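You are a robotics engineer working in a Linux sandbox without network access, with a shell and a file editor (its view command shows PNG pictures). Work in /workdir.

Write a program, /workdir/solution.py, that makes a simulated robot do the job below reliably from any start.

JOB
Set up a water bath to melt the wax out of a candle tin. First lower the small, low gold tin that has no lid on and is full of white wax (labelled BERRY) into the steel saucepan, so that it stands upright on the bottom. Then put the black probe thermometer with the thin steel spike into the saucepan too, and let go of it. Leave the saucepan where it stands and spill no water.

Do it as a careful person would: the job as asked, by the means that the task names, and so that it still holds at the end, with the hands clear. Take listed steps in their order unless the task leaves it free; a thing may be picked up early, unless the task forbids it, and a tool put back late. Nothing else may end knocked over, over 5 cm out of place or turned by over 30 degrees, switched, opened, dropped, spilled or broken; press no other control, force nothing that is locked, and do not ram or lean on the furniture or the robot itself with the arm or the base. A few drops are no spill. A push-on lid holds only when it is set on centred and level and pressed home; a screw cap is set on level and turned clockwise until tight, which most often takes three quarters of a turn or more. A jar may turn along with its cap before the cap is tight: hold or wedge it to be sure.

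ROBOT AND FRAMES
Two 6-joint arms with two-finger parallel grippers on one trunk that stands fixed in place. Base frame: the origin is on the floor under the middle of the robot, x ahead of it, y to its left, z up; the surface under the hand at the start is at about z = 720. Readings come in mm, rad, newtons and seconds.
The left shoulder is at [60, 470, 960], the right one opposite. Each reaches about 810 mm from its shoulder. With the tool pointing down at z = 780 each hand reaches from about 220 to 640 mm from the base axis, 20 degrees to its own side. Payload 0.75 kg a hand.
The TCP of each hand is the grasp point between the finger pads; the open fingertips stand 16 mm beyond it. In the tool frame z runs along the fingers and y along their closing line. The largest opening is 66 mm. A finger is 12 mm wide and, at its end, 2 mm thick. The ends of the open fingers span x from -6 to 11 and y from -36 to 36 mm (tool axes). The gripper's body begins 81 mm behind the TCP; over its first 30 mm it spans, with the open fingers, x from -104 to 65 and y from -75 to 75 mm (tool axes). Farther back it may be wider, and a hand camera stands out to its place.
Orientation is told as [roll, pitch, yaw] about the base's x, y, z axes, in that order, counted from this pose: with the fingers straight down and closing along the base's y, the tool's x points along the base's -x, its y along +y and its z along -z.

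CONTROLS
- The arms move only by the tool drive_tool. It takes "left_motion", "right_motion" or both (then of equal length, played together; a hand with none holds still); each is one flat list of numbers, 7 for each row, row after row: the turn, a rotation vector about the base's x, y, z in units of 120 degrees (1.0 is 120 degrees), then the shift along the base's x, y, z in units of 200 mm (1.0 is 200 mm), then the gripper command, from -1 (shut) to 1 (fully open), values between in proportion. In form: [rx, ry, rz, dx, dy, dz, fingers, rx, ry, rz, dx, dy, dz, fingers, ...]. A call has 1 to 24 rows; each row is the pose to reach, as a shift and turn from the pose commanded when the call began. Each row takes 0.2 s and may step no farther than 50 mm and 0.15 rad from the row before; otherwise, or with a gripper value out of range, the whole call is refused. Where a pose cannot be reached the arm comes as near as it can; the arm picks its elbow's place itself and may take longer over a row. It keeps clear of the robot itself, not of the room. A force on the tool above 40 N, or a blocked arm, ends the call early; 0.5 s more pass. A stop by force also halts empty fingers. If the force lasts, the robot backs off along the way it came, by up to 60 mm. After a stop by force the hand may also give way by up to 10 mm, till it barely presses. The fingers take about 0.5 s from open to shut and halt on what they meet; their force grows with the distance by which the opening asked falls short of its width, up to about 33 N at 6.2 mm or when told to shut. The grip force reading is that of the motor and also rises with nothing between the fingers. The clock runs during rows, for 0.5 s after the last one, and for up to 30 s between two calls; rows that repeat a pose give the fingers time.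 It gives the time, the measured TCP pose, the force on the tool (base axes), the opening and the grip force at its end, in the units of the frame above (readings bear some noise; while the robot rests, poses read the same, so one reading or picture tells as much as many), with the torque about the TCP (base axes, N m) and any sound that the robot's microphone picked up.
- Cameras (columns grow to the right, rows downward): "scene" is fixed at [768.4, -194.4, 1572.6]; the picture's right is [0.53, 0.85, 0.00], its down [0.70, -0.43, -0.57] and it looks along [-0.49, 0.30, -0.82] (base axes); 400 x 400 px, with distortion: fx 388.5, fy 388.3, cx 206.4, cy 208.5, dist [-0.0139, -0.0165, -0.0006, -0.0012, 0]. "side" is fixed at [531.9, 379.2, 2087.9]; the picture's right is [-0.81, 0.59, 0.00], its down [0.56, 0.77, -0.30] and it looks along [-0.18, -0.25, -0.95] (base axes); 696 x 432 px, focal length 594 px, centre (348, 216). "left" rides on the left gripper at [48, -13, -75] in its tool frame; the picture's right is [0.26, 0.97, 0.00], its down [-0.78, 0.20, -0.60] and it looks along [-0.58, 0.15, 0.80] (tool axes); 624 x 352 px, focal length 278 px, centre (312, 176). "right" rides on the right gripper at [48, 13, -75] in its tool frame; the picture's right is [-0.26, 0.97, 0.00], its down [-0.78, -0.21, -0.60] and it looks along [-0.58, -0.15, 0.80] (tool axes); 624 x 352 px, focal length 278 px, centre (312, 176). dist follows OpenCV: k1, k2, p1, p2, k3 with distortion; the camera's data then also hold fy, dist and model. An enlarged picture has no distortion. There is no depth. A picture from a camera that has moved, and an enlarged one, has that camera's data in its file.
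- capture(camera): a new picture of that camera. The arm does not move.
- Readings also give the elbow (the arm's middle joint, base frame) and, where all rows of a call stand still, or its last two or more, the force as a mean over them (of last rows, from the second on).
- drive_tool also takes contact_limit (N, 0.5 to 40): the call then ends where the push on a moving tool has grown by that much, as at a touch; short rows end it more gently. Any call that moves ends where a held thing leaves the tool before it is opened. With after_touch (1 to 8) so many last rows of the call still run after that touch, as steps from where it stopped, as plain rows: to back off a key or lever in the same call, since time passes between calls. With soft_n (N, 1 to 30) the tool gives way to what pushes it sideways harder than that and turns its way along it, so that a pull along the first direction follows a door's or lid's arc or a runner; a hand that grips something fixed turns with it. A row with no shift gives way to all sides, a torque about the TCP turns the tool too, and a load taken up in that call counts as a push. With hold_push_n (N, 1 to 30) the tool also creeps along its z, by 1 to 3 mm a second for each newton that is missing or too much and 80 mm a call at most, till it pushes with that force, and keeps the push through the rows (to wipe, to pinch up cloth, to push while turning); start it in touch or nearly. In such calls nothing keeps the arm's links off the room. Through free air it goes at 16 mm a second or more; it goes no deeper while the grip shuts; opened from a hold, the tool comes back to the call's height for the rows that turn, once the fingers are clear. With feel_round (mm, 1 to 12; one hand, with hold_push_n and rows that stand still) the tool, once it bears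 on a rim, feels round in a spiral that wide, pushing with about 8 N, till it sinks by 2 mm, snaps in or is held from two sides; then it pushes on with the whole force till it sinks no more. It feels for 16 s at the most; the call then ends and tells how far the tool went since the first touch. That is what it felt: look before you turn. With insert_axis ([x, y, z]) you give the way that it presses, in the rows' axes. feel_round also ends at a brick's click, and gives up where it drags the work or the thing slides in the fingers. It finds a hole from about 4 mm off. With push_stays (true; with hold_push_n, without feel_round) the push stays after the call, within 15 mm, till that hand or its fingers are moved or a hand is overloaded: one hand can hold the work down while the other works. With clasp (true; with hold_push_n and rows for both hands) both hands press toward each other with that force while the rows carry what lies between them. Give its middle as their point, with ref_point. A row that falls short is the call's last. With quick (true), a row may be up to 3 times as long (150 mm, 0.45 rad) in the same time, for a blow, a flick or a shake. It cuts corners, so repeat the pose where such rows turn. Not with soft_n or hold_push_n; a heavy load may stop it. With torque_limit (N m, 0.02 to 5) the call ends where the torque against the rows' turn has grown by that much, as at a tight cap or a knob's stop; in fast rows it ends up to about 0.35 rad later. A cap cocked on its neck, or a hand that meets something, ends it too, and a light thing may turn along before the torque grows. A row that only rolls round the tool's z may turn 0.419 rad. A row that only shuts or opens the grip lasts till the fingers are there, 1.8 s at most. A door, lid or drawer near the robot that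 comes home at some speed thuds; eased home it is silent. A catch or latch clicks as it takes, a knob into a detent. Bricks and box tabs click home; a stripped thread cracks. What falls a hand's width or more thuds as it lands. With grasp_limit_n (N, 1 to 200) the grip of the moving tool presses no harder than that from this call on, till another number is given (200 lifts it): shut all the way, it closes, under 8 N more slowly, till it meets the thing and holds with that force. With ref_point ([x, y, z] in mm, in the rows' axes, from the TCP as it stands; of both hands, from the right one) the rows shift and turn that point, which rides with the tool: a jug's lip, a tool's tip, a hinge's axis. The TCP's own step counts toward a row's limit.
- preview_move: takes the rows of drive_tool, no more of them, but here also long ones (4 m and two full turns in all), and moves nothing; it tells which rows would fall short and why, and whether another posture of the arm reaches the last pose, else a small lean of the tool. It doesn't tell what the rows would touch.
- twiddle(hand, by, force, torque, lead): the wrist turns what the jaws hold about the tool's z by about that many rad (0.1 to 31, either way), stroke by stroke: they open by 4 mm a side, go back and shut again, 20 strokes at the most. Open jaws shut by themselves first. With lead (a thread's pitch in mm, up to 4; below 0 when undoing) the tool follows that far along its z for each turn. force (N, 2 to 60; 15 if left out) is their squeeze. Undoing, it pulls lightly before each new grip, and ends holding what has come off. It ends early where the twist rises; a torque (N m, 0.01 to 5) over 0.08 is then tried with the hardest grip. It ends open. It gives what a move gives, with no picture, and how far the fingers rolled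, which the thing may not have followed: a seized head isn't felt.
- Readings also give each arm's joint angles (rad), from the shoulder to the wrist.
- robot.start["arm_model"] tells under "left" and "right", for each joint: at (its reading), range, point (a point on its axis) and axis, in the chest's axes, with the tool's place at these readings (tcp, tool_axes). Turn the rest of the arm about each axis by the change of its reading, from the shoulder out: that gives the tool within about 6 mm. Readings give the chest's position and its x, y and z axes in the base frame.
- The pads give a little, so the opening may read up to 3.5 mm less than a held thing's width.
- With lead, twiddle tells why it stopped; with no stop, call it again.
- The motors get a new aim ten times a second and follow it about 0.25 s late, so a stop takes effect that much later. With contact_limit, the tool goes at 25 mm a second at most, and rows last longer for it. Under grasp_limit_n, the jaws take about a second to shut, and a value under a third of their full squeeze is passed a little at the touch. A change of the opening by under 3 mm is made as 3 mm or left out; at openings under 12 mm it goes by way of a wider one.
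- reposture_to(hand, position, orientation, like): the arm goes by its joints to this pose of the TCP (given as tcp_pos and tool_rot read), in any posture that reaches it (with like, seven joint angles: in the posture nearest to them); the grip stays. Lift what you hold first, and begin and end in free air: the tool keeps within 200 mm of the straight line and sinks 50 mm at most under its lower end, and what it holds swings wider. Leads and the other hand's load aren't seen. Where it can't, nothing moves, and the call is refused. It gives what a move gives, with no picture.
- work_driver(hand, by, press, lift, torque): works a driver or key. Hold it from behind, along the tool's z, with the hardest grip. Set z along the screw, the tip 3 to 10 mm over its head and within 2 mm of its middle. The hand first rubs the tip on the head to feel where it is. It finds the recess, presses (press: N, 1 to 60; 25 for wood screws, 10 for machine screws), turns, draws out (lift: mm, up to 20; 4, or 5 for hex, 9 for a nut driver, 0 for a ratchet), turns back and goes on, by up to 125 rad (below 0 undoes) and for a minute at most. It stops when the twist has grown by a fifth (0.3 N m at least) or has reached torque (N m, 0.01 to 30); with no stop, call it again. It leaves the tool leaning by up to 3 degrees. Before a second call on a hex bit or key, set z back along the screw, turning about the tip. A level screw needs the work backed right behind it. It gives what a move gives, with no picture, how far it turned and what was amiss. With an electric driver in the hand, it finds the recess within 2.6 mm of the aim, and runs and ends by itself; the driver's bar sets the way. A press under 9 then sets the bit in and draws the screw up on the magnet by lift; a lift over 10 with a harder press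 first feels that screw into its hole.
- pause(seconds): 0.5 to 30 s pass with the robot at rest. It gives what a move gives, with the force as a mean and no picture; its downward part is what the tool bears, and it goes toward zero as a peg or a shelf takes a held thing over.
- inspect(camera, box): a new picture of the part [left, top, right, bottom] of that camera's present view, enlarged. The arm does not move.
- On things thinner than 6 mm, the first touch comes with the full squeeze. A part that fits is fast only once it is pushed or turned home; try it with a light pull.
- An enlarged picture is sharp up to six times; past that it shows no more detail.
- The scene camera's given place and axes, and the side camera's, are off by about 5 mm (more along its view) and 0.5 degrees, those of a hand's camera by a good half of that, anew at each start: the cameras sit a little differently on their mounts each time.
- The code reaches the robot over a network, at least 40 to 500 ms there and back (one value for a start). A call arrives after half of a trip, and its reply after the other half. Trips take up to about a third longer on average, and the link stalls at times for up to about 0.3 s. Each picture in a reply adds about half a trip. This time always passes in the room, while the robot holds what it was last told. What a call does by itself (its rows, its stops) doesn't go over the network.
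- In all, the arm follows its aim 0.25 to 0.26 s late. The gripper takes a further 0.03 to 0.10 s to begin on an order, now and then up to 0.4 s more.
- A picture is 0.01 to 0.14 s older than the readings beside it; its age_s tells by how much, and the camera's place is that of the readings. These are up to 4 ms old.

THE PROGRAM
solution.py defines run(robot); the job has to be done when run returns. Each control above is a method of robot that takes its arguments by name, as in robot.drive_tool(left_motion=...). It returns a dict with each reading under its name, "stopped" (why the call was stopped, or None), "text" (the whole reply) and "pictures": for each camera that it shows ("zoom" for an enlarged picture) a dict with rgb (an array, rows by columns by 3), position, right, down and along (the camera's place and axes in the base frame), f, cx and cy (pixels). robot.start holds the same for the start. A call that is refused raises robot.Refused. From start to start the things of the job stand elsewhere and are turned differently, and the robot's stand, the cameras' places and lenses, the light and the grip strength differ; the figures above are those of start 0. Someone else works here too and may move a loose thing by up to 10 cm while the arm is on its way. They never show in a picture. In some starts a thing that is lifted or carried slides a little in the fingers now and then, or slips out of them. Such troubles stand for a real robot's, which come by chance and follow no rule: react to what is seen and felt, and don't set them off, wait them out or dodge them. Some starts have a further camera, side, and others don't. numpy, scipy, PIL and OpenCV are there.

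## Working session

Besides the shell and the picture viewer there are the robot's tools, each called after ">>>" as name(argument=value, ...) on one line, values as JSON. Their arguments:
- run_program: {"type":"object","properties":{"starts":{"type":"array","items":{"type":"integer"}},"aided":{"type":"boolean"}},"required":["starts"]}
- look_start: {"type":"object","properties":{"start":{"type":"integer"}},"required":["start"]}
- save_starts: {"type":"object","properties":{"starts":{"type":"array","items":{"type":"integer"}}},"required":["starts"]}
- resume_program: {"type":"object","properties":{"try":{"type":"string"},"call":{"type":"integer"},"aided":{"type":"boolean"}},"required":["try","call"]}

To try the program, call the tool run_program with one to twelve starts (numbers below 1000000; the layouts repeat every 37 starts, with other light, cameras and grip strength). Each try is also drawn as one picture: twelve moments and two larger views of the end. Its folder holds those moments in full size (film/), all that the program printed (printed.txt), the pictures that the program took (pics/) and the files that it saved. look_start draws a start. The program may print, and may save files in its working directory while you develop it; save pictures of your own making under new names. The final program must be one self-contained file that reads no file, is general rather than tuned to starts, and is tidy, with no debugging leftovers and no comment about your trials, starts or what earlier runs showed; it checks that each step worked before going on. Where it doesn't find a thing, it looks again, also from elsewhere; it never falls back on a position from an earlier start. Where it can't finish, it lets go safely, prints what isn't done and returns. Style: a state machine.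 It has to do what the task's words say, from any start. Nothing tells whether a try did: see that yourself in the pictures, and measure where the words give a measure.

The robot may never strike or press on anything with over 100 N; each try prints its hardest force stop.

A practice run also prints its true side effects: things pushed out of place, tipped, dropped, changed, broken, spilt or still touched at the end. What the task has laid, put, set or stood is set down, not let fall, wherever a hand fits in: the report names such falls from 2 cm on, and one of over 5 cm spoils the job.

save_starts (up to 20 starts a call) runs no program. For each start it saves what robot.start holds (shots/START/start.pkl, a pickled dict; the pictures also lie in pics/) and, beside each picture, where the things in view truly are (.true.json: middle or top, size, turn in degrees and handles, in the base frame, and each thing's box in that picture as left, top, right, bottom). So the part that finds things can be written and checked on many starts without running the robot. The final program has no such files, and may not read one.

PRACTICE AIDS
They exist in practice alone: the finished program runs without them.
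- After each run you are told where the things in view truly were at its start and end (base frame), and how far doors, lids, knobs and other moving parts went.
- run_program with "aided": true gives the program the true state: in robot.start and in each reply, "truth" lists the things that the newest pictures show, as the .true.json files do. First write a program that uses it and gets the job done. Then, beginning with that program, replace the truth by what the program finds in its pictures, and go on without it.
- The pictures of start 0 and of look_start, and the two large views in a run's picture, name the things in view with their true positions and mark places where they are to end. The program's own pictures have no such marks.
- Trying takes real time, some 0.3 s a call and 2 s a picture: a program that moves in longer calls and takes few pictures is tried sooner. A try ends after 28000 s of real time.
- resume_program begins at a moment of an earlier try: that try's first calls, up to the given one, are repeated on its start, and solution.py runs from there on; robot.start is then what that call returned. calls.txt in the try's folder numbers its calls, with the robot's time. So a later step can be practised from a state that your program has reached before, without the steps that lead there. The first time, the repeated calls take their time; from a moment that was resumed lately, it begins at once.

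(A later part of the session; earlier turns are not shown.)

```bash
cd /workdir && cat src/b_vision.py
```

```text
# ---------------------------------------------------------------- pictures

LIGHT, PALE, GOLD = np.eye(3)


def camera_of(picture):
    return Pose(np.array(picture["position"], float),
                np.array([picture["right"], picture["down"], picture["along"]], float).T)


class View:
    """A picture and its camera. Its channels tell how much lighter, paler and more golden
    (below zero: redder) than the wooden top each pixel is; hidden pixels are NaN."""

    def __init__(self, picture, camera=None, hidden=()):
        self.camera = camera or camera_of(picture)
        self.focal = np.array([picture["f"], picture.get("fy", picture["f"])], float)
        self.centre = np.array([picture["cx"], picture["cy"]], float) - 0.5
        self.dist = picture.get("dist")
        log = np.log(cv2.GaussianBlur(np.asarray(picture["rgb"], np.float32), (0, 0), 0.7) + 20)
        pale = log[..., 2] - log[..., 0]
        self.channels = np.dstack([log.mean(2), pale, log[..., 1] - log[..., 0] - 0.47 * pale])
        warm = pale < -0.3
        self.channels -= (np.median(self.channels[warm], axis=0) if warm.mean() > 0.1
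                          else np.median(self.channels, axis=(0, 1)) + 0.5 * LIGHT - 0.7 * PALE)
        for solid in hidden:
            self.hide(solid)

    def project(self, points):
        q = self.camera.local(points)
        xy = q[..., :2] / np.maximum(q[..., 2:], 1.0)
        if self.dist is not None:
            k1, k2, p1, p2, k3 = self.dist
            x, y = xy[..., 0], xy[..., 1]
            r2 = np.minimum(x * x + y * y, 1.0)
            gain = 1 + r2 * (k1 + r2 * (k2 + r2 * k3))
            xy = np.stack([x * gain + 2 * p1 * x * y + p2 * (r2 + 2 * x * x),
                           y * gain + p1 * (r2 + 2 * y * y) + 2 * p2 * x * y], -1)
        return xy * self.focal + self.centre

    def hide(self, solid):
        hull = cv2.convexHull(np.round(np.clip(self.project(solid), -9999, 9999)).astype(np.int32))
        mask = cv2.fillConvexPoly(np.zeros(self.channels.shape[:2], np.uint8), hull, 1)
        self.channels[mask > 0] = np.nan

    def sample(self, pixels):
        pixels = np.clip(pixels, -9, 9999).astype(np.float32)
        return cv2.remap(self.channels, pixels[..., 0], pixels[..., 1], cv2.INTER_LINEAR,
                         borderValue=(np.nan,) * 4)

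    def redness(self, points, blur=1):
        """How red the picture is at these points, or within about blur pixels across."""
        red = cv2.dilate(np.nan_to_num(-self.channels @ GOLD).clip(0, 0.3), np.ones((blur, blur)))
        cells = np.clip(np.round(self.project(points)).astype(int) + 1, 0, np.add(red.shape[::-1], 1))
        return np.pad(red, 1)[cells[..., 1], cells[..., 0]]

    def from_above(self, middle, half, step):
        """The picture laid on the level plane through middle: the points and their channels."""
        points = np.pad(square_grid(half, step), ((0, 0), (0, 0), (0, 1))) + middle
        return points, self.sample(self.project(points))


def square_grid(half, step):
    ticks = np.arange(-int(half / step), int(half / step) + 1) * float(step)
    return np.stack(np.meshgrid(ticks, ticks, indexing="ij"), -1)


def ramp(values, low, high):
    """-1 at low, +1 at high, and 0 where nothing is seen."""
    return np.nan_to_num(np.clip(2 * (values - low) / (high - low) - 1, -1, 1)).astype(np.float32)


def foreign(channels):
    """+1 where a pixel is not bare wood, -1 where it is."""
    return np.maximum(ramp(channels @ PALE, 0.12, 0.4), ramp(-channels @ LIGHT, 0.35, 0.8))


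def contrast(image, inside, outside=None):
    """For each place, the image's mean over one pattern less that over another."""
    kernel = inside / inside.sum() - (0 if outside is None else outside / outside.sum())
    return cv2.filter2D(image, -1, kernel.astype(np.float32), borderType=cv2.BORDER_CONSTANT)


def peaks(score, count, apart):
    score = score.copy()
    for _ in range(count):
        i, j = np.unravel_index(np.argmax(score), score.shape)
        yield i, j
        score[max(i - apart, 0):i + apart, max(j - apart, 0):j + apart] = -9


def edge_group(points, inward, channel, width=1.0):
    """Points of an edge, across which the channel rises going inward, over at least width."""
    return np.hstack([points, np.broadcast_to(inward, points.shape),
                      np.tile(np.append(channel, width), (len(points), 1))])


def round_edge(radius, height, channel, width=1.0, count=60):
    return edge_group(circle(radius, height, count), -circle(1.0, 0, count), channel, width)


def outline(corners, eye, channel, width, count):
    """Evenly spaced points on the outline that a convex solid shows to an eye."""
    along = unit(corners.mean(0) - eye)
    right = unit(np.cross(along, AHEAD))
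    flat = (corners - eye) @ np.array([right, np.cross(along, right)]).T / ((corners - eye) @ along)[:, None]
    hull = cv2.convexHull(flat.astype(np.float32), returnPoints=False).ravel()
    hull = corners[np.append(hull, hull[0])]
    sides = np.diff(hull, axis=0)
    run = np.cumsum(np.append(0, np.linalg.norm(np.cross(sides, along), axis=1)))
    at = (np.arange(count) + 0.5) * run[-1] / count
    k = np.searchsorted(run, at) - 1
    points = hull[k] + sides[k] * ((at - run[k]) / np.diff(run)[k])[:, None]
    return edge_group(points, unit(np.cross(points - eye, sides[k])), channel, width)


def crossing_radius(eye, points, height):
    """How far from a thing's axis the lines of sight to these points cross that height."""
    t = (height - eye[2]) / (points[:, 2] - eye[2])
    return np.linalg.norm((eye + t[:, None] * (points[:, :3] - eye))[:, :2], axis=1)


def find_steps(view, pixels, normals, channel, reach, width):
    """The strongest rise of each edge's channel along its normal: offset in pixels and height."""
    span = int(np.ceil(2 * max(reach, 2.0)))
    half = np.clip(np.round(2 * width), 3, 16).astype(int)[:, None]
    pad = span + half.max()
    offsets = np.arange(-pad, pad + 1) * 0.5
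    profile = view.sample(pixels[:, None] + offsets[None, :, None] * normals[:, None])
    profile[..., 1] = np.minimum(profile[..., 1], 0.6)
    profile = np.einsum("ntc,nc->nt", profile, channel)
    sums, gaps = np.cumsum(np.nan_to_num(profile), 1), np.cumsum(np.isnan(profile), 1)
    rows, at = np.arange(len(pixels))[:, None], np.arange(pad - span, pad + span + 1)[None]
    before = np.maximum(at - half - 1, 0)
    rise = (sums[rows, at + half] - sums[rows, at] - sums[rows, at - 1] + sums[rows, before]) / half
    rise[gaps[rows, at + half] > gaps[rows, before]] = np.nan
    seen = np.isfinite(rise[:, span - 2:span + 3]).all(1)
    rise = np.nan_to_num(rise)
    best = np.clip(np.argmax(rise * (1 - 0.4 * np.linspace(-1, 1, 2 * span + 1) ** 2), 1), 1, 2 * span - 1)
    a, b, c = (rise[rows[:, 0], best + k] for k in (-1, 0, 1))
    return 0.5 * (best - span + np.clip(0.5 * (a - c) / np.minimum(a - 2 * b + c, -1e-6), -1, 1)), b, seen


@dataclass
class Fit:
    pose: Pose
    support: float               # the share of the edges in view that were found
    seen: float                  # the share of the edges that were in view

    def merit(self):
        return self.support + 0.3 * self.seen


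def fit_edges(view, edges, start, spread, reaches):
    """Move a model from start till its edges lie on the picture's. spread is how far it may
    be off along and about its own axes, reaches how far each round searches."""
    def posed(x):
        return start @ Pose(x[:3] * spread[:3], turn(x[3:] * spread[3:]))

    def misses(x):
        return np.sum((view.project(posed(x).points(points)) - pixels) * normals, 1) - offsets

    spread, x = np.asarray(spread, float), np.zeros(6)
    for reach in reaches:
        pose = posed(x)
        model = edges(pose.local(view.camera.at))
        points = model[:, :3]
        pixels = view.project(pose.points(points))
        normals = unit(view.project(pose.points(points + 0.1 * model[:, 3:6])) - pixels)
        scale = view.focal[0] / np.median(view.camera.local(pose.points(points))[:, 2].clip(20))
        offsets, rise, seen = find_steps(view, pixels, normals, model[:, 6:9], reach * scale, model[:, 9] * scale)
        strength = np.clip((rise - 0.03) / 0.05, 0, 1) * seen
        noise = max(0.7, 0.15 * scale, reach * scale / 4)
        for _ in range(4):
            miss = misses(x)
            slope = np.stack([(misses(x + d) - miss) / 1e-3 for d in np.eye(6) * 1e-3], 1)
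            weight = strength / (noise ** 2 + miss ** 2)
            x = x - np.linalg.solve(slope.T @ (slope * weight[:, None]) + np.eye(6), slope.T @ (weight * miss) + x)
    found = strength * (np.abs(misses(x)) < max(1.2, 0.5 * scale * reaches[-1]))
    return Fit(posed(x), found.sum() / max(seen.sum(), 1), seen.mean())


class Thing:
    """How a thing looks: rough places for it in a view, and the edges of its model as an eye sees them."""

    @classmethod
    def models(cls):
        return [cls.edges]

    @staticmethod
    def other_side():
        return None

    @staticmethod
    def plausible(view, pose):
        return True

    @staticmethod
    def variants(pose):
        return [pose]

    @staticmethod
    def spread(height, tilt):
        """For fit_edges, of a thing that stands level, given the doubt in the camera's height and tilt."""
        return [15, 15, height, tilt, tilt, 0]

    @staticmethod
    def is_aloft(pose):
        return False

    @classmethod
    def levelled(cls, pose):
        if cls.is_aloft(pose):
            return pose
        return Pose(pose.points(cls.middle * UP) - cls.middle * UP, yawed(pose.yaw))


class Pan(Thing):
    name, size, middle = "saucepan", 135.0, 85.0
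    reaches, least_support = (14, 10, 6, 4, 3), 0.4

    @staticmethod
    def candidates(view, near, half, count):
        points, channels = view.from_above(near + (PAN_RIM - 2) * UP, half + 110, 3)
        steel, r = ramp(channels @ PALE, 0.15, 0.45), np.linalg.norm(square_grid(112, 3), axis=-1)
        around = (r > 99) & (r < 112)
        score = contrast(steel, r < 90, around) + contrast(steel, (r > 80) & (r < 94), around)
        return [Pose(points[k] - (PAN_RIM - 2) * UP, np.eye(3)) for k in peaks(score, count, 20)]

    @staticmethod
    def edges(eye):
        water = round_edge(82.0, 15.0, 0.5 * LIGHT, 2.0)
        return np.vstack([round_edge(PAN_OUTER, PAN_RIM - 2, PALE, 3.0, 120),
                          water[crossing_radius(eye, water, PAN_RIM) < 80]])

    @staticmethod
    def solids(spare):
        handle = product((PAN_OUTER - 10, HANDLE_END + spare), (-17 - spare, 17 + spare), (65, PAN_RIM + 5))
        return [drum(PAN_OUTER + spare, PAN_RIM), list(handle)]

    @staticmethod
    def with_handle(view, pose):
        """The pose turned to the handle: a narrow strip off the rim that is unlike the wood beside it."""
        angles = np.arange(180) * 2 * DEG
        strip = np.array([[[r, y, 75.0 + 0.06 * (r - 100)] for r in range(106, 235, 4)]
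                          for y in (-34, -27, -7, 0, 7, 27, 34)], float)
        points = pose.at + np.einsum("aij,yrj->ayri", yawed(angles), strip)
        channels = view.sample(view.project(points.reshape(180, -1, 3))).reshape(points.shape)
        unlike = np.nan_to_num(np.minimum(np.abs(channels @ LIGHT) + np.abs(channels @ PALE), 0.7), nan=0.3)
        rough = np.nan_to_num(np.minimum(np.abs(np.diff(channels[:, 2:5] @ LIGHT, axis=2)), 0.3))
        score = unlike[:, 2:5].mean((1, 2)) - 0.7 * unlike[:, [0, 1, 5, 6]].mean((1, 2)) + 3 * rough.mean((1, 2))
        return Pose(pose.at, yawed(angles[np.argmax(score)]))


class Tin(Thing):
    name, size, middle = "candle tin", 70.0, 30.0
    reaches, least_support = (5, 3, 2, 1.5, 1.2), 0.6

    @staticmethod
    def candidates(view, near, half, count):
        points, channels = view.from_above(near + 30 * UP, half + 36, 1.5)
        wax = np.minimum(ramp(channels @ PALE, 0.1, 0.4), ramp(channels @ LIGHT, -0.9, -0.5))
        metal = np.maximum(ramp(channels @ GOLD, 0.0, 0.1), ramp(-channels @ PALE, -0.2, 0.2))
        r = np.linalg.norm(square_grid(36, 1.5), axis=-1)
        score = contrast(wax, r < 20) + contrast(metal, (r > 26) & (r < 31))
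        return [Pose(points[k] - 30 * UP, np.eye(3)) for k in peaks(score, count, 20)]

    @staticmethod
    def edges(eye):
        rim, lip, wax = (round_edge(28.65, TIN_HEIGHT, 1.5 * GOLD, 0.7), round_edge(27.65, TIN_HEIGHT, PALE),
                         round_edge(28.7, 21.8, PALE))
        return np.vstack([rim[crossing_radius(eye, rim, 22.0) > 29.8],
                          lip[crossing_radius(eye, lip, 22.0) < 27.4],
                          wax[crossing_radius(eye, wax, TIN_HEIGHT) < 27.2]])

    @staticmethod
    def solids(spare):
        return [drum(TIN_RADIUS + spare, TIN_HEIGHT)]


class Probe(Thing):
    name, size, middle = "thermometer", 150.0, 10.0
    reaches, least_support = (5, 3, 2, 1.5, 1.2), 0.66
    REAR = np.array([-PROBE_GRIP, 0, PROBE_AXIS])
    TIP = np.array([PROBE_LENGTH - PROBE_GRIP, 0, PROBE_AXIS])
    RINGS, BUTTONS = (11.7, 68.2), (20.6, 58.0)
    BODY = np.vstack([np.roll(circle(share, along, 24), 1, 1) * [1, 10.5, PROBE_AXIS]
                      for along, share in ((0, 0.72), (3.5, 0.97), (8, 1), (70, 1), (74, 0.85), (80, 0.35))])

    @staticmethod
    def candidates(view, near, half, count):
        points, channels = view.from_above(near + 10 * UP, half + 110, 2)
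        body = ramp(channels @ PALE, 0.15, 0.45) + 0.3 * ramp(-channels @ LIGHT, 0.3, 0.9)
        red = np.nan_to_num(np.clip(-channels @ GOLD, 0, 0.3)).astype(np.float32)
        steel = np.nan_to_num(np.clip(channels @ PALE, 0, 0.6)).astype(np.float32)
        grid, angles, scores = square_grid(120, 2), np.arange(60) * 6 * DEG, []
        for angle in angles:
            s = grid @ [np.cos(angle), np.sin(angle)] + PROBE_GRIP
            w = np.abs(grid @ [-np.sin(angle), np.cos(angle)])
            core, along = (s > 1) & (s < 78) & (w < 8), (s > 90) & (s < 160)
            around = (s > -16) & (s < 96) & (w < 19) & ((w > 13) | (s < -3) | ((s > 81) & (w > 6)))
            scores.append(contrast(body, core, around) + 5 * contrast(red, core)
                          + 4 * contrast(steel, along & (w < 3.5), along & (w > 5) & (w < 11)))
        best = np.argmax(scores, 0)
        return [Pose(points[k] - 10 * UP, yawed(angles[best[k]])) for k in peaks(np.max(scores, 0), count, 25)]

    @staticmethod
    def variants(pose):
        """Its body is much alike from either end, and a small error in height slides it along."""
        turned = Pose(pose.points([80 - 2 * PROBE_GRIP, 0, 0]), pose.axes @ yawed(np.pi))
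        return [p.shifted(s * p.axes[:, 0]) for p in (pose, turned) for s in (0, -5, 5, -10, 10)]

    @staticmethod
    def spread(height, tilt):
        return [15, 15, height, 0, tilt, 0.1]

    @staticmethod
    def contour(eye):
        return outline(Probe.REAR + Probe.BODY, eye, 0.5 * (PALE - LIGHT), 1.5, 40)

    @staticmethod
    def spike(eye, gleam):
        side = unit(np.cross(AHEAD, eye - Probe.REAR))
        axis = Probe.REAR + np.linspace(92, 188, 14)[:, None] * AHEAD
        return np.vstack([edge_group(axis + 1.7 * out, -out, 0.7 * PALE + gleam * LIGHT) for out in (side, -side)])

    @staticmethod
    def rings(eye):
        facing = np.arctan2(eye[2] - PROBE_AXIS, eye[1]) + np.linspace(-0.6, 0.6, 5)
        arc = Probe.REAR + np.stack([0 * facing, 10.3 * np.cos(facing), 8.3 * np.sin(facing)], -1)
        return np.vstack([edge_group(arc + (ring + 0.9 * sign) * AHEAD, -sign * AHEAD, -GOLD, 0.7)
                          for ring in Probe.RINGS for sign in (1, -1)])

    @staticmethod
    def face():
        """The grey panel and the two red buttons."""
        groups = [round_edge(3.2, 9.0, -GOLD, 1.0, 8) + np.pad(s * AHEAD, (0, 7)) for s in Probe.BUTTONS]
        for sign in (1, -1):
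            side = np.linspace([18, 6.3 * sign, 8.5], [61, 6.3 * sign, 8.5], 6)
            end = np.linspace([39.3 + 23.7 * sign, -4.5, 8.5], [39.3 + 23.7 * sign, 4.5, 8.5], 3)
            groups += [edge_group(side, -sign * ACROSS, 0.3 * LIGHT, 0.5),
                       edge_group(end, -sign * AHEAD, 0.3 * LIGHT, 0.5)]
        return np.vstack(groups) + np.pad(Probe.REAR, (0, 7))

    @staticmethod
    def edges(eye):
        return np.vstack([Probe.contour(eye), Probe.spike(eye, 0.3), Probe.rings(eye), Probe.face()])

    @staticmethod
    def other_side():
        return ProbeFaceDown

    @staticmethod
    def solids(spare):
        return [Probe.REAR + list(product((-spare, end + spare), (-y - spare, y + spare), (-z, z)))
                for end, y, z in ((PROBE_BODY, 10.5, PROBE_AXIS), (PROBE_LENGTH, 2, 2))]

    @staticmethod
    def shows_buttons(view, pose):
        spots = [[s + ds, y, 9] for s in Probe.BUTTONS for ds in (-2, 0, 2) for y in (-3, 0, 3)]
        return view.redness(pose.points(Probe.REAR + spots)).max() > 0.2

    @staticmethod
    def is_aloft(pose):
        return abs(pose.axes[2, 0]) > 0.25


class ProbeAloft(Probe):
    """The thermometer off the table. Against the pan its outline is faint, and its spike dark or bright."""
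    least_support = 0.5

    @staticmethod
    def edges(eye, gleam=0.3):
        return np.vstack([Probe.spike(eye, gleam), Probe.rings(eye), Probe.face()])

    @classmethod
    def models(cls):
        return [partial(cls.edges, gleam=gleam) for gleam in (0.3, -0.3)]

    @staticmethod
    def variants(pose):
        return [pose.shifted(pose.axes @ (x, y, 0)) for x, y in ((0, 0), (-6, 0), (6, 0), (0, -6), (0, 6))]

    @staticmethod
    def likeliest(view, poses, count):
        """Of many poses, those that are not seen end on and have both rings on red pixels."""
        marks = Probe.REAR + [[s, y, z] for s in Probe.RINGS for y, z in ((-6, 6.8), (0, 8.3), (6, 6.8))]
        red = view.redness(poses.points(marks), 3).reshape(-1, 2, 3).mean(2).min(1)
        red[np.abs(np.sum(unit(poses.at - view.camera.at) * poses.axes[..., 0], -1)) > 0.85] = 0
        return [poses[k] for k in np.argsort(-red)[:count] if red[k] > 0.07]


class ProbeFaceDown(ProbeAloft):
    """The thermometer as it may lie after a fall."""
    least_support = 0.42

    @staticmethod
    def edges(eye, gleam=0.3):
        return np.vstack([Probe.contour(eye), Probe.spike(eye, gleam), Probe.rings(eye)])

    @staticmethod
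    def other_side():
        return None

    @staticmethod
    def plausible(view, pose):
        rings = view.redness(pose.points(Probe.REAR + [[s, 0, 8.3] for s in Probe.RINGS]), 3)
        return rings.max() > 0.08 and not Probe.shows_buttons(view, pose)


def best_fit(view, thing, starts, spread, least_seen=0.25):
    """The best of the fits from these starting poses, or None if none is borne out by the picture."""
    while thing:
        fits = [fit_edges(view, edges, start, spread, thing.reaches) for edges in thing.models() for start in starts]
        fits = [f for f in fits if f.seen > least_seen and f.support > thing.least_support
                and thing.plausible(view, f.pose)]
        if fits:
            return max(fits, key=Fit.merit)
        thing = thing.other_side()
    return None


def better(fit, rival):
    """The fit, unless its rival is clearly better. Either may be None."""
    return rival if fit is None or (rival and rival.merit() > fit.merit() + 0.08) else fit


def locate(view, thing, near, half, spread, count=2):
    """The fit of a thing that stands within about half of near, or None."""
    for rough in thing.candidates(view, near, half, count):
        fit = best_fit(view, thing, thing.variants(rough), spread)
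        if fit:
            return fit
    return None


def finger_solids(opening):
    """Corners of the two fingers in the tool frame, with a little to spare."""
    corners = np.array([[10, -0.3, 17.6], [-2.6, -0.3, 17.6], [8.5, 5, 17], [22.2, 32, -50],
                        [-27, 6.2, -50], [-27, 32, -50], [22.2, 6.2, -50], [-2.6, 5, 17]])
    return [(corners + [0, opening / 2, 0]) * [1, sign, 1] for sign in (1, -1)]


def finger_edges(opening):
    groups = []
    for sign in (1, -1):
        for a, b, inward, count in (((7.71, 4.37, 16), (13.51, 16.04, -12), (-1, 0, 0), 14),
                                    ((9.3, 0.31, 16.71), (-1.85, 0.31, 16.91), (0, 0, -1), 6),
                                    ((-1.85, 0.31, 16.91), (-20.62, 5.49, -35), (1, 0, 0), 14)):
            line = np.linspace(a, b, 100)[np.linspace(12, 88, count).astype(int)] + [0, opening / 2, 0]
            groups.append(np.hstack([line, np.tile(unit(np.subtract(b, a)), (count, 1)), np.tile(inward, (count, 1))])
                          * np.tile([1, sign, 1], 3))
    return np.vstack(groups)


def true_mount(picture, nominal, opening):
    """Where a hand's camera sits in the tool frame, from the outline of the fingers in its picture."""
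    view, model = View(picture, nominal), finger_edges(opening)

    def edges(eye):
        normal = unit(np.cross(model[:, 3:6], model[:, :3] - eye))
        normal *= np.sign(np.sum(normal * model[:, 6:], 1))[:, None]
        return edge_group(model[:, :3], normal, 0.3 * (PALE - LIGHT), 0.4)

    about_camera = Pose(nominal.at, np.eye(3))
    fit = fit_edges(view, lambda eye: edges(eye + nominal.at) - np.pad(nominal.at, (0, 7)), about_camera,
                    [2.5, 2.5, 2.5] + [0.2 * DEG] * 3, (7, 5, 3, 2, 1, 0.7))
    return about_camera @ fit.pose.inverse() @ nominal if fit.support > 0.5 else None
```

```bash
cd /workdir && cat lg.sh ev.sh dg.sh; ls runs | tail -20; ./dg.sh 011_start51 "TEST" | cut -c1-230 | head -70
```

```text
#!/bin/bash
sed 's/  */ /g; s/\[ /[/g; s/\. / /g; s/\.\]/]/g; s/ \]/]/g' /workdir/runs/$1/log.txt | cut -c1-175
#!/bin/bash
# ev.sh run pattern before after
/workdir/lg.sh $1 | grep -B$3 -A$4 -E "$2" | grep -v "^== plan" | sed -E 's/^(== [a-z_]+ t[0-9]+ .)[a-z]+ (.)[a-z ]+cost/\1\2 c/' | cut -c1-${5:-165}
#!/bin/bash
# dg.sh run from-pattern : states and fits only
/workdir/lg.sh $1 | sed -n "/$2/,\$p" | grep -E "^==|fit|TEST|op [0-9.]+ [a-zA-Z]|cmd \[0 0 0\] \[0 0 0\]" | grep -v -E "^== plan|sauce|candl" | sed -E 's/^(== [a-z_]+ t[0-9]+ .)[a-z]+ (.)[a-z ]+cost/\1\2 c/; s/ skew.*//; s/cmd \[0 0 0\] \[0 0 0\] got.* at/fingers at/; s/^(== (lost|recover|search|survey|release|check_pan|finish|set_down) t[0-9]+).*/\1/' | cut -c1-${3:-125}
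008_start15
008_start16
008_start7
008_start8
008_start9
009_start17
009_start19
009_start20
009_start21
009_start22
009_start23
010_start39
010_start41
010_start44
010_start47
010_start51
010_start56
011_start41
011_start44
011_start51
 TEST OPENING at [404.9 28.8 928.4]
== lost t177
 l t178 fingers at [405.1 28.7 931.2] F [-12 15 -3] op 36.0 
== recover t178
 fit o052 therm ok sup 0.53 seen 1.00 [423.4 105.3 779.9] d [3.2 2.3 -6.7] n [22 -12.8] yaw -27
== approach t181 lt c 10.0 src [423.4 105.3 779.9] hold [-0.9 -0.9 21.6] [4.9 -21 0.9] place [280 -60 720] -90
 fit o053 therm ok sup 0.54 seen 0.97 [423.2 105.2 782.7] d [-0.2 -0.2 2.8] n [22.3 -12.9] yaw -24
 fit o053 therm ok sup 0.56 seen 0.98 [423.1 104.7 782.5] d [0.5 -1.1 -4.1] n [23.4 -12.2] yaw -25
 fit o054 therm ok sup 0.69 seen 0.81 [422.5 104.2 782.6] d [-0.7 -0.9 -0.1] n [22.5 -13] yaw -25
 fit o054 therm ok sup 0.67 seen 0.81 [422.5 104.4 782.8] d [-0 -1.4 -3.8] n [22.1 -14.1] yaw -25
 fit o055 therm ok sup 0.67 seen 0.78 [421.1 104.3 784.3] d [-1.3 0 1.7] n [23.3 -13.4] yaw -25
 fit o055 therm NO sup 0.68 seen 0.77 [420.9 104.2 784.7] d [0 -0.3 -1.9] n [24.2 -12.6] yaw -25
 fit o056 therm ok sup 0.72 seen 0.80 [419.2 104.9 786.8] d [-1.9 0.6 2.5] n [24.8 -14.1] yaw -25
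== grasp t196 lt c 10.0 src [419.2 104.9 786.8] hold [-0.9 -0.9 21.6] [4.9 -21 0.9] place [280 -60 720] -90
 l t198 fingers at [427.9 98.5 798.7] F [-14 15 4] op 20.6 
 fit o057 therm ok sup 0.66 seen 0.68 [419.2 103.9 822.1] d [0.4 0.4 -0.6] n [24.5 -14.1] yaw -25
 fit o057 therm ok sup 0.69 seen 0.69 [419.3 103.9 821.9] d [0.5 0.4 2] n [24.3 -14] yaw -25
== bring t200 lt c 10.0 src [419.2 104.9 786.8] hold [2.9 -0.8 16.1] [4.9 -21.6 0.6] place [280 -60 720] -90
 fit o058 therm ok sup 0.54 seen 0.87 [280.9 -62.8 779.9] d [0 -1.3 -0.6] n [-1 7.4] yaw -89
 fit o058 therm ok sup 0.54 seen 0.87 [281.1 -63.4 779.6] d [0.1 -1.9 1.8] n [-1 8.2] yaw -90
== set_down t206
 fit o059 therm ok sup 0.54 seen 0.83 [279 -59.3 728] d [-0.4 1.1 0.7] n [0.1 4.5] yaw -90
 fit o059 therm ok sup 0.54 seen 0.84 [279.4 -61.3 726.5] d [-0.1 -0.9 2] n [0.1 4.3] yaw -90
 fit o060 therm ok sup 0.53 seen 0.80 [280.8 -60.4 730.6] d [0 -0.2 -0.1] n [-0.3 1] yaw -90
 fit o060 therm ok sup 0.51 seen 0.83 [281.1 -61.8 729.4] d [0.4 -1.5 1.5] n [-0.3 1.2] yaw -90
== release t212
 l t213 fingers at [279.2 -66 740.9] F [-4 10 7] op 36.3 
 fit o061 therm ok sup 0.86 seen 0.72 [277 -64.4 713.4] d [-2.4 -4 -12] n [0 0] yaw -90
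== approach t216 lt c 3.9 src [277 -64.4 713.4] hold [1.7 -0.9 20.4] [5 -7 0.3] place [507.2 63.8 788.3] -165
 fit o062 therm ok sup 0.80 seen 1.00 [279 -63.2 715.9] d [2 1.2 2.4] n [0 0] yaw -89
 fit o062 therm ok sup 0.80 seen 1.00 [279.1 -63.4 715.5] d [-1.9 3 2.1] n [0 0] yaw -89
 fit o063 therm ok sup 0.89 seen 0.74 [278.9 -63.9 714.4] d [-0.2 -0.7 -1.5] n [-0 0.1] yaw -89
 fit o064 therm ok sup 0.86 seen 0.75 [278.5 -63.7 715.1] d [-0.4 -0 0.7] n [-0 0.3] yaw -90
 fit o065 therm ok sup 0.85 seen 0.75 [278.3 -63.7 715.6] d [-0.2 -0.2 0.6] n [0 0] yaw -90
== grasp t231 lt c 3.9 src [278.3 -63.7 715.6] hold [1.7 -0.9 20.4] [5 -7 0.3] place [507.2 63.8 788.3] -165
 l t232 fingers at [277.6 -66.3 737] F [-5 10 7] op 20.3 
 fit o066 therm ok sup 0.82 seen 0.65 [277.4 -59.3 750.6] d [-0.3 3.5 3.5] n [0.2 2.1] yaw -90
 fit o066 therm ok sup 0.84 seen 0.64 [277.6 -59.9 750.1] d [-0.1 3 5.8] n [0.2 1.4] yaw -89
== bring t235 lt c 3.9 src [278.3 -63.7 715.6] hold [6.9 -0.7 17.6] [5.3 -4.8 -0.1] place [507.2 63.8 788.3] -165
 fit o067 therm ok sup 0.61 seen 0.65 [508 66.8 879.3] d [0.2 0.3 0.8] n [-27 -8] yaw -166
 fit o067 therm ok sup 0.63 seen 0.65 [507.9 66.7 878.9] d [0.1 0.2 3.2] n [-27 -8] yaw -166
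== set_down t241
 fit o068 therm ok sup 0.52 seen 0.72 [509 58.8 802.9] d [1.3 0.9 6.9] n [-29 -7.7] yaw -165
 fit o068 therm ok sup 0.70 seen 0.64 [507.1 57.5 793.3] d [-0.6 -0.4 0.1] n [-26.4 -7] yaw -165
== release t246
 l t247 fingers at [495 54 809.6] F [-14 17 3] op 36.3 
== check_pan t250
 fit o069 therm ok sup 0.58 seen 1.00 [498.7 66.2 783.6] d [-5.7 4.1 -5.3] n [-26 -6.9] yaw -161
 fit o069 therm ok sup 0.55 seen 1.00 [497.9 66.2 783.9] d [1.1 -0.7 1.2] n [-24.8 -6.6] yaw -162
== finish t254
```

```bash
cd /workdir && ls runs/011_start51; cat runs/011_start51/printed.txt; cat res.py; python3 res.py 011; ./dg.sh 011_start44 "TEST" | cut -c1-130 | head -120
```

```text
calls.txt
film
film.png
log.txt
o001.jpg
o002.jpg
o003.jpg
o004.jpg
o005.jpg
o006.jpg
o007.jpg
o008.jpg
o009.jpg
o010.jpg
o011.jpg
o012.jpg
o013.jpg
o014.jpg
o015.jpg
o016.jpg
o017.jpg
o018.jpg
o019.jpg
o020.jpg
o021.jpg
o022.jpg
o023.jpg
o024.jpg
o025.jpg
o026.jpg
o027.jpg
o028.jpg
o029.jpg
o030.jpg
o031.jpg
o032.jpg
o033.jpg
o034.jpg
o035.jpg
o036.jpg
o037.jpg
o038.jpg
o039.jpg
o040.jpg
o041.jpg
o042.jpg
o043.jpg
o044.jpg
o045.jpg
o046.jpg
o047.jpg
o048.jpg
o049.jpg
o050.jpg
o051.jpg
o052.jpg
o053.jpg
o054.jpg
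o055.jpg
o056.jpg
o057.jpg
o058.jpg
o059.jpg
o060.jpg
o061.jpg
o062.jpg
o063.jpg
o064.jpg
o065.jpg
o066.jpg
o067.jpg
o068.jpg
o069.jpg
pics
printed.txt
solution.py
views.pkl
test opening at [404.9  28.8 928.4] from pan 62
Done: the tin stands in the saucepan and the thermometer leans in it.
t260 surveys 2 approaches 8 grasps 7 lost search lost recover
import sys,glob,re
# brief digest of a batch of runs
for d in sorted(glob.glob('/workdir/runs/%s_start*'%sys.argv[1]),key=lambda x:int(x.split('start')[-1])):
    L=open(d+'/log.txt').read().split('\n'); out=[]
    for l in L:
        if l.startswith('=='):
            w=l.split(); out.append({'survey':'S','plan':'','view_pan':'V','approach':' A'+(w[3][0]+w[4][0] if len(w)>4 else ''),'grasp':'G','bring':'B','set_down':'D','release':'R','check_pan':'C','finish':' F'}.get(w[1],' <'+w[1]+'>'))
        elif re.search(r'op [\d.]+ \S',l): out.append(' !'+re.split(r'op [\d.]+ ',l)[1][:28]+'! ')
    print(d.split('start')[-1],''.join(out),'|',open(d+'/printed.txt').read().strip().replace('\n',' ')[:70] if 'Done' not in open(d+'/printed.txt').read() else '')
41 S ArcGBDRV AlcGBDRC ArtGBDR AltGBDRC F | 
44 SV AlcGB !stopped in row 3 (left hand)!  <lost> <search>S AlcGB !stopped in row 3 (left hand)!  <lost> <search>S AlcG <put_back> !stopped in row 1 (left hand)! R AlcGBDRC ArtGB !stopped in row 5 (right hand!  <lost> <recover> <search>S ArtGBDR AltGB !stopped in row 4 (left hand)!  <lost> <recover> <search>S AltGB !stopped in row 4 (left hand)!  <lost> <recover> <search>S AltG <put_back> !stopped in row 1 (left hand)! R AltGB <lost> <recover> <search>S AltGBDRC F | 
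51 S Arc ArcG !stopped in row 2 (right hand!  <lost> <search>S ArcGBDRV AlcGBDRC ArtGBDR AltGB <lost> <recover> AltGBDR AltGBDRC F | 
 TEST OPENING at [443.4 19.4 894.7]
== lost t357
 l t359 fingers at [443.4 21.2 895.6] F [12 -16 -2] op 35.9 
== recover t359
 fit o101 therm NO sup 0.21 seen 0.95 [488.5 183 757.8] d [-0.4 1.1 3] n [-9.8 -27] yaw 71
 fit o103 therm NO sup 0.30 seen 0.64 [318.1 248.4 792.3] d [-179.6 95.2 -4.8] n [-26.1 1.1] yaw 174
== search t371
== survey t375
 fit o105 therm ok sup 0.58 seen 1.00 [449.1 52.2 720] d [-4.9 6.2 0] n [0 0] yaw -39
== approach t375 lt c 4.2 src [449.1 52.2 720] hold [1.7 -0.9 20.4] [5 -7 0.3] place [396.9 194.8 788.4] 30
 fit o107 therm ok sup 0.82 seen 1.00 [449 51.9 718.4] d [-0.1 -0.3 -1.6] n [0 0] yaw -40
 fit o108 therm ok sup 0.88 seen 0.75 [449.7 52.2 716.4] d [0.7 0.2 -2] n [0 -0] yaw -40
 fit o109 therm ok sup 0.84 seen 0.76 [449 51.9 717.8] d [-0.7 -0.3 1.4] n [-0 0] yaw -40
 fit o110 therm ok sup 0.89 seen 0.77 [448.5 52.5 718.7] d [-0.4 0.6 0.8] n [0 0] yaw -40
== grasp t393 lt c 4.2 src [448.5 52.5 718.7] hold [1.7 -0.9 20.4] [5 -7 0.3] place [396.9 194.8 788.4] 30
 l t395 fingers at [450.6 50.2 739.1] F [-10 12 6] op 20.3 
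 fit o111 therm ok sup 0.84 seen 0.66 [447.4 53.5 754.5] d [-0.8 0.9 2.1] n [-0.8 0.8] yaw -39
 fit o111 therm ok sup 0.85 seen 0.65 [447.4 53.4 754.6] d [-0.8 0.8 5] n [-1.4 1.3] yaw -40
== bring t397 lt c 4.2 src [448.5 52.5 718.7] hold [4.8 -1 18.2] [5.4 -5.9 0.2] place [396.9 194.8 788.4] 30
 fit o112 therm ok sup 0.79 seen 0.62 [400 190.7 907.6] d [-0.7 -1 3.7] n [23.5 12.2] yaw 31
 fit o112 therm ok sup 0.54 seen 0.84 [400.8 192.2 903] d [0.1 0.5 1.9] n [22.9 11.8] yaw 30
== set_down t402
 fit o113 therm ok sup 0.55 seen 0.65 [396.1 194.7 791.4] d [0.5 0.6 -3.3] n [26.1 15] yaw 31
 fit o113 therm ok sup 0.56 seen 0.78 [399.1 197.8 773.5] d [3.5 3.8 -18.4] n [20.8 11.9] yaw 30
== release t407
 l t409 fingers at [408.1 199.8 804.8] F [-12 8 2] op 36.3 
== check_pan t412
 fit o114 therm ok sup 0.64 seen 1.00 [398.4 193.5 786.8] d [3.1 0.4 -5.4] n [26.6 15.3] yaw 32
 fit o114 therm ok sup 0.64 seen 1.00 [399.5 194.1 785.7] d [-1.2 0.1 -1.2] n [24.9 14.4] yaw 31
== finish t415
```

```bash
cd /workdir && ./lg.sh 011_start44 | grep -n "^==" | grep -v "== plan" | sed -E 's/ skew.*//' | cut -c1-150 | sed -n '22,70p'
```

```text
130:== set_down t104 left candle tin cost 3.3 src [340.4 -61.1 719.8] hold [0.6 -0.3 24.8] [0.2 -10.5 0.2] place [461.4 182 729.9] -60
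142:== release t114 left candle tin cost 3.3 src [340.4 -61.1 719.8] hold [1.8 -0.2 23.4] [0.2 -11.4 0.1] place [461.4 182 729.9] -60
146:== check_pan t118 left candle tin cost 3.3 src [340.4 -61.1 719.8] hold [1.8 -0.2 23.4] [0.2 -11.4 0.1] place [461.4 182 729.9] -60
154:== approach t126 right thermometer cost 4.3 src [470.5 -81.9 720] hold [0.4 0 19.2] [0 -14 0] place [340 0 720] 0
172:== grasp t142 right thermometer cost 4.3 src [466.3 -73.3 718.2] hold [0.4 0 19.2] [0 -14 0] place [340 0 720] 0
178:== bring t146 right thermometer cost 4.3 src [466.3 -73.3 718.2] hold [0.4 0.2 19.4] [0.4 -15.8 -0.9] place [340 0 720] 0
180:== lost t148 right thermometer cost 4.3 src [466.3 -73.3 718.2] hold [0.4 0.2 19.4] [0.4 -15.8 -0.9] place [340 0 718.2] 0
184:== recover t152 right thermometer cost 4.3 src [466.3 -73.3 718.2] hold [0.4 0.2 19.4] [0.4 -15.8 -0.9] place [340 0 718.2] 0
198:== search t168 right thermometer cost 4.3 src [466.3 -73.3 718.2] hold [0.4 0.2 19.4] [0.4 -15.8 -0.9] place [340 0 718.2] 0
200:== survey t172 right thermometer cost 4.3 src [466.3 -73.3 718.2] hold [0.4 0.2 19.4] [0.4 -15.8 -0.9] place [340 0 718.2] 0
203:== approach t172 right thermometer cost 4.3 src [434.6 -52.1 720] hold [0.4 0 19.2] [0 -14 0] place [340 0 720] 0
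222:== grasp t192 right thermometer cost 4.3 src [430.3 -43 718.1] hold [0.4 0 19.2] [0 -14 0] place [340 0 720] 0
228:== bring t196 right thermometer cost 4.3 src [430.3 -43 718.1] hold [0.7 0.3 19.1] [0.3 -15.4 -0.8] place [340 0 720] 0
232:== set_down t198 right thermometer cost 4.3 src [430.3 -43 718.1] hold [0.7 0.3 19.1] [0.3 -15.3 -0.7] place [340 0 718.1] 0
245:== release t208 right thermometer cost 4.3 src [430.3 -43 718.1] hold [0.7 0.2 19] [0.3 -15.4 -0.7] place [340 0 718.1] 0
253:== approach t217 left thermometer cost 1.2 src [340.8 6 715.9] hold [1.7 0 19.1] [0 -7 0] place [396.5 194.9 788.9] 30
268:== grasp t231 left thermometer cost 1.2 src [345 -4.6 721.4] hold [1.7 0 19.1] [0 -7 0] place [396.5 194.9 788.9] 30
274:== bring t235 left thermometer cost 1.2 src [345 -4.6 721.4] hold [2 0.1 17.4] [-0.1 -7.4 -0.2] place [396.5 194.9 788.9] 30
276:== lost t237 left thermometer cost 1.2 src [345 -4.6 721.4] hold [2 0.1 17.4] [-0.1 -7.4 -0.2] place [396.5 194.9 788.9] 30
278:== recover t239 left thermometer cost 1.2 src [345 -4.6 721.4] hold [2 0.1 17.4] [-0.1 -7.4 -0.2] place [396.5 194.9 788.9] 30
291:== search t251 left thermometer cost 1.2 src [345 -4.6 721.4] hold [2 0.1 17.4] [-0.1 -7.4 -0.2] place [396.5 194.9 788.9] 30
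293:== survey t254 left thermometer cost 1.2 src [345 -4.6 721.4] hold [2 0.1 17.4] [-0.1 -7.4 -0.2] place [396.5 194.9 788.9] 30
296:== approach t254 left thermometer cost 1.6 src [387.9 -15.8 720] hold [0.4 0.9 21.2] [-5 -14 -0.6] place [485 246 788.8] -150
311:== grasp t271 left thermometer cost 1.6 src [383.9 -14.9 720.6] hold [0.4 0.9 21.2] [-5 -14 -0.6] place [485 246 788.8] -150
317:== bring t275 left thermometer cost 1.6 src [383.9 -14.9 720.6] hold [1.1 0.7 21.3] [-5 -14.5 0.8] place [485 246 788.8] -150
319:== lost t277 left thermometer cost 1.6 src [383.9 -14.9 720.6] hold [1.1 0.7 21.3] [-5 -14.5 0.8] place [485 246 788.8] -150
321:== recover t279 left thermometer cost 1.6 src [383.9 -14.9 720.6] hold [1.1 0.7 21.3] [-5 -14.5 0.8] place [485 246 788.8] -150
334:== search t291 left thermometer cost 1.6 src [383.9 -14.9 720.6] hold [1.1 0.7 21.3] [-5 -14.5 0.8] place [485 246 788.8] -150
336:== survey t294 left thermometer cost 1.6 src [383.9 -14.9 720.6] hold [1.1 0.7 21.3] [-5 -14.5 0.8] place [485 246 788.8] -150
339:== approach t294 left thermometer cost 3.4 src [436.1 -21.9 720] hold [-0.9 0.9 21.6] [-4.9 -21 -0.9] place [485.4 245.9 788.7] -150
356:== grasp t314 left thermometer cost 3.4 src [432.7 -21.3 720.7] hold [-0.9 0.9 21.6] [-4.9 -21 -0.9] place [485.4 245.9 788.7] -150
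362:== put_back t318 left thermometer cost 3.4 src [432.7 -21.3 720.7] hold [-0.9 1.4 30.4] [-4.9 -21.9 0.9] place [485.4 245.9 788.7] -150
377:== release t332 left thermometer cost 3.4 src [432.7 -21.3 720.7] hold [-0.9 1.4 30.4] [-4.9 -21.9 0.9] place [432.7 -21.3 720.7] -3
383:== approach t336 left thermometer cost 2.8 src [436 -23.7 718.8] hold [-0.9 0.9 21.6] [-4.9 -21 -0.9] place [485.4 245.9 788.7] -150
398:== grasp t348 left thermometer cost 2.8 src [437.1 -23.7 720.3] hold [-0.9 0.9 21.6] [-4.9 -21 -0.9] place [485.4 245.9 788.7] -150
404:== bring t352 left thermometer cost 2.8 src [437.1 -23.7 720.3] hold [-3.1 0.8 20] [-5.2 -22.6 0.2] place [485.4 245.9 788.7] -150
407:== lost t357 left thermometer cost 2.8 src [437.1 -23.7 720.3] hold [-3.1 0.8 20] [-5.2 -22.6 0.2] place [473.9 254 788.7] -135
409:== recover t359 left thermometer cost 2.8 src [437.1 -23.7 720.3] hold [-3.1 0.8 20] [-5.2 -22.6 0.2] place [473.9 254 788.7] -135
421:== search t371 left thermometer cost 2.8 src [437.1 -23.7 720.3] hold [-3.1 0.8 20] [-5.2 -22.6 0.2] place [473.9 254 788.7] -135
423:== survey t375 left thermometer cost 2.8 src [437.1 -23.7 720.3] hold [-3.1 0.8 20] [-5.2 -22.6 0.2] place [473.9 254 788.7] -135
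426:== approach t375 left thermometer cost 4.2 src [449.1 52.2 720] hold [1.7 -0.9 20.4] [5 -7 0.3] place [396.9 194.8 788.4] 30
441:== grasp t393 left thermometer cost 4.2 src [448.5 52.5 718.7] hold [1.7 -0.9 20.4] [5 -7 0.3] place [396.9 194.8 788.4] 30
447:== bring t397 left thermometer cost 4.2 src [448.5 52.5 718.7] hold [4.8 -1 18.2] [5.4 -5.9 0.2] place [396.9 194.8 788.4] 30
453:== set_down t402 left thermometer cost 4.2 src [448.5 52.5 718.7] hold [7.2 -0.6 15.5] [5.4 -6.8 0.1] place [397.4 193.2 787.9] 30
459:== release t407 left thermometer cost 4.2 src [448.5 52.5 718.7] hold [4.2 -1 18.2] [5.3 -9.1 -0.2] place [397.4 193.2 787.9] 30
463:== check_pan t412 left thermometer cost 4.2 src [448.5 52.5 718.7] hold [4.2 -1 18.2] [5.3 -9.1 -0.2] place [397.4 193.2 787.9] 30
471:== finish t415 left [] cost 4.2 src [448.5 52.5 718.7] hold [4.2 -1 18.2] [5.3 -9.1 -0.2] place [397.4 193.2 787.9] 30
```

```bash
cd /workdir && ./ev.sh 011_start44 "== put_back" 14 12 170 | tail -32
```

```text
== approach t84 lc c 3.3 src [340 -56.2 722.9] hold [0.9 0 26.1] [0 -10 0] place [449.4 184.8 729.9] -90 skew [0.3 2.5 0]
 l t86 cmd [0 0 32.6] [0 0 0] got [0.1 0.5 28.9] [0.2 0.1 0] at [334 -48.3 881.3] F [0 0 -7] op 65.7 
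 l t86 cmd [-15.4 29.1 3.7] [0.5 -0.2 -0] got [-13.7 26.5 10.8] [-0 -0.2 -0] at [320.3 -21.8 892.1] F [10 -19 -1] op 65.7 
 l t88 cmd [-1.7 2.6 -39.1] [0.5 0 0] got [-0.7 2.2 -17.9] [-1.2 -0.9 0.1] at [319.6 -19.6 874.2] F [3 -5 5] op 65.7 
--
 l t309 cmd [10.3 -3.7 -21.7] [0.1 -0.4 -0.1] got [10.6 -3.1 -21.8] [-0.1 -0.4 -0.1] at [428.6 -19.4 749.2] F [-11 16 5] op 50.0 
 l t310 cmd [-0 -0 -3] [0 0 0] got [0.7 -0.6 -2.5] [0 -0.1 -0.2] at [429.3 -20 746.7] F [-8 12 6] op 50.0 
 l t311 cmd [-0 -0 -3] [0 0 0] got [0.2 -0.4 -3.7] [0 -0 -0.1] at [429.5 -20.4 743] F [-11 16 6] op 50.0 
 l t312 cmd [-0 -0 -1.5] [0 0 0] got [0.8 -0.2 0.2] [-0.2 -0.2 0.1] at [430.3 -20.6 743.2] F [-5 7 6] op 50.0 
 l t312 cmd [-0 -0 -1.5] [0 0 0] got [0.1 -0.1 -0.5] [-0.1 0 -0] at [430.4 -20.7 742.7] F [-6 7 7] op 50.2 
 l t313 cmd [-0 -0 -1.5] [0 0 0] got [0.1 -0.1 0] [0 -0 0.1] at [430.5 -20.8 742.7] F [-8 13 9] op 50.2 
 l t314 cmd [0 0 2.1] [0 0 0] got [0.1 -0.1 0] [-0 0 0] at [430.6 -20.9 742.7] F [-8 12 7] op 50.2 
 fit o092 therm ok sup 0.89 seen 0.92 [432.7 -21.3 720.7] d [0.8 0.5 0.5] n [0 0] yaw -3
== grasp t314 lt c 3.4 src [432.7 -21.3 720.7] hold [-0.9 0.9 21.6] [-4.9 -21 -0.9] place [485.4 245.9 788.7] -150 skew [-1.7 1.8 0]
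 l t316 cmd [0 0 0] [0 0 0] got [0 -0.2 -0.7] [0 -0 -0] at [430.6 -21.1 742] F [-8 11 7] op 20.1 
 l t317 cmd [0 0 35] [0 0 0] got [-2.9 4.7 10] [1.6 1.1 -0.1] at [427.7 -16.4 752] F [8 -12 -8] op 21.3 
 l t318 cmd [2.9 -4.7 25] [-1.6 -1.1 0] got [2.8 -4.3 22.9] [-1.3 -0.7 -0] at [430.5 -20.7 774.9] F [4 -6 -8] op 18.4 
 fit o093 therm NO sup 0.80 seen 0.78 [436.1 -22.4 740.9] d [3.7 -0.8 -12.8] n [5.6 -0.7] yaw -4
 fit o093 therm ok sup 0.97 seen 0.91 [430.9 -22 744.4] d [-1.6 -0.4 -6.4] n [0.7 -0.4] yaw -5
== put_back t318 lt c 3.4 src [432.7 -21.3 720.7] hold [-0.9 1.4 30.4] [-4.9 -21.9 0.9] place [485.4 245.9 788.7] -150 skew [-1.7 1.8 0]
 l t319 cmd [1.4 0.9 -11.7] [-0.5 -0.7 2.1] got [4.9 -1.2 2.7] [-1.3 -1.5 2.4] at [435.4 -21.9 777.6] F [9 -14 -1] op 18.4 
 l t320 cmd [-3.5 2.1 -14.4] [0.9 0.8 -0.2] got [-1.8 -1 -2] [-0.2 0.1 -0.1] at [433.6 -22.9 775.6] F [2 -2 2] op 18.4 
 l t322 cmd [-1.7 3.1 -12.4] [1.1 0.7 -0.1] got [-2.5 3.2 -12.8] [1 0.7 -0.3] at [431.1 -19.7 762.8] F [-8 14 4] op 18.4 
 l t322 cmd [-0 -0 -3] [0 0 0] got [-0.5 0.8 -1.9] [0.2 0.1 0.1] at [430.6 -18.9 760.9] F [-6 9 3] op 18.4 
 l t323 cmd [-0 -0 -3] [0 0 0] got [-0.6 0.8 -4.2] [0.3 0.2 0.1] at [430 -18.1 756.7] F [-9 14 4] op 18.4 
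 l t324 cmd [-0 -0 -3] [0 0 0] got [-0.1 -0.1 -3.7] [0.1 0.1 -0.1] at [429.9 -18.2 753] F [-11 17 6] op 18.2 
 l t325 cmd [-0 -0 -3] [0 0 0] got [0.6 -0.9 -0.5] [-0.4 -0.2 0.1] at [430.5 -19.1 752.5] F [-3 5 6] op 18.2 
 l t326 cmd [-0 -0 -3] [0 0 0] got [1.4 -3.6 5] [-0.6 -0.5 -0.2] at [431.9 -22.7 757.5] F [-8 13 0] op 0.0 stopped in row 1 (left hand): the held thing left the tool; the
 l t327 cmd [-0 -0 -3] [0 0 0] got [-0.1 0.1 0] [0 -0 -0] at [431.8 -22.6 757.5] F [-6 10 3] op 0.0 
 l t328 cmd [-0 -0 -3] [0 0 0] got [0.1 -0.2 0.1] [0 -0 -0] at [431.9 -22.8 757.6] F [-8 13 6] op 0.0 
 l t329 cmd [-0 -0 -3] [0 0 0] got [0.6 -1.5 0.1] [-0.4 -0.2 0.1] at [432.5 -24.3 757.7] F [-5 9 6] op 0.0 
 l t330 cmd [-0 -0 -3] [0 0 0] got [0.1 -0.6 -0.5] [-0.2 -0.2 -0.1] at [432.6 -24.9 757.2] F [-9 14 8] op 0.0 
```

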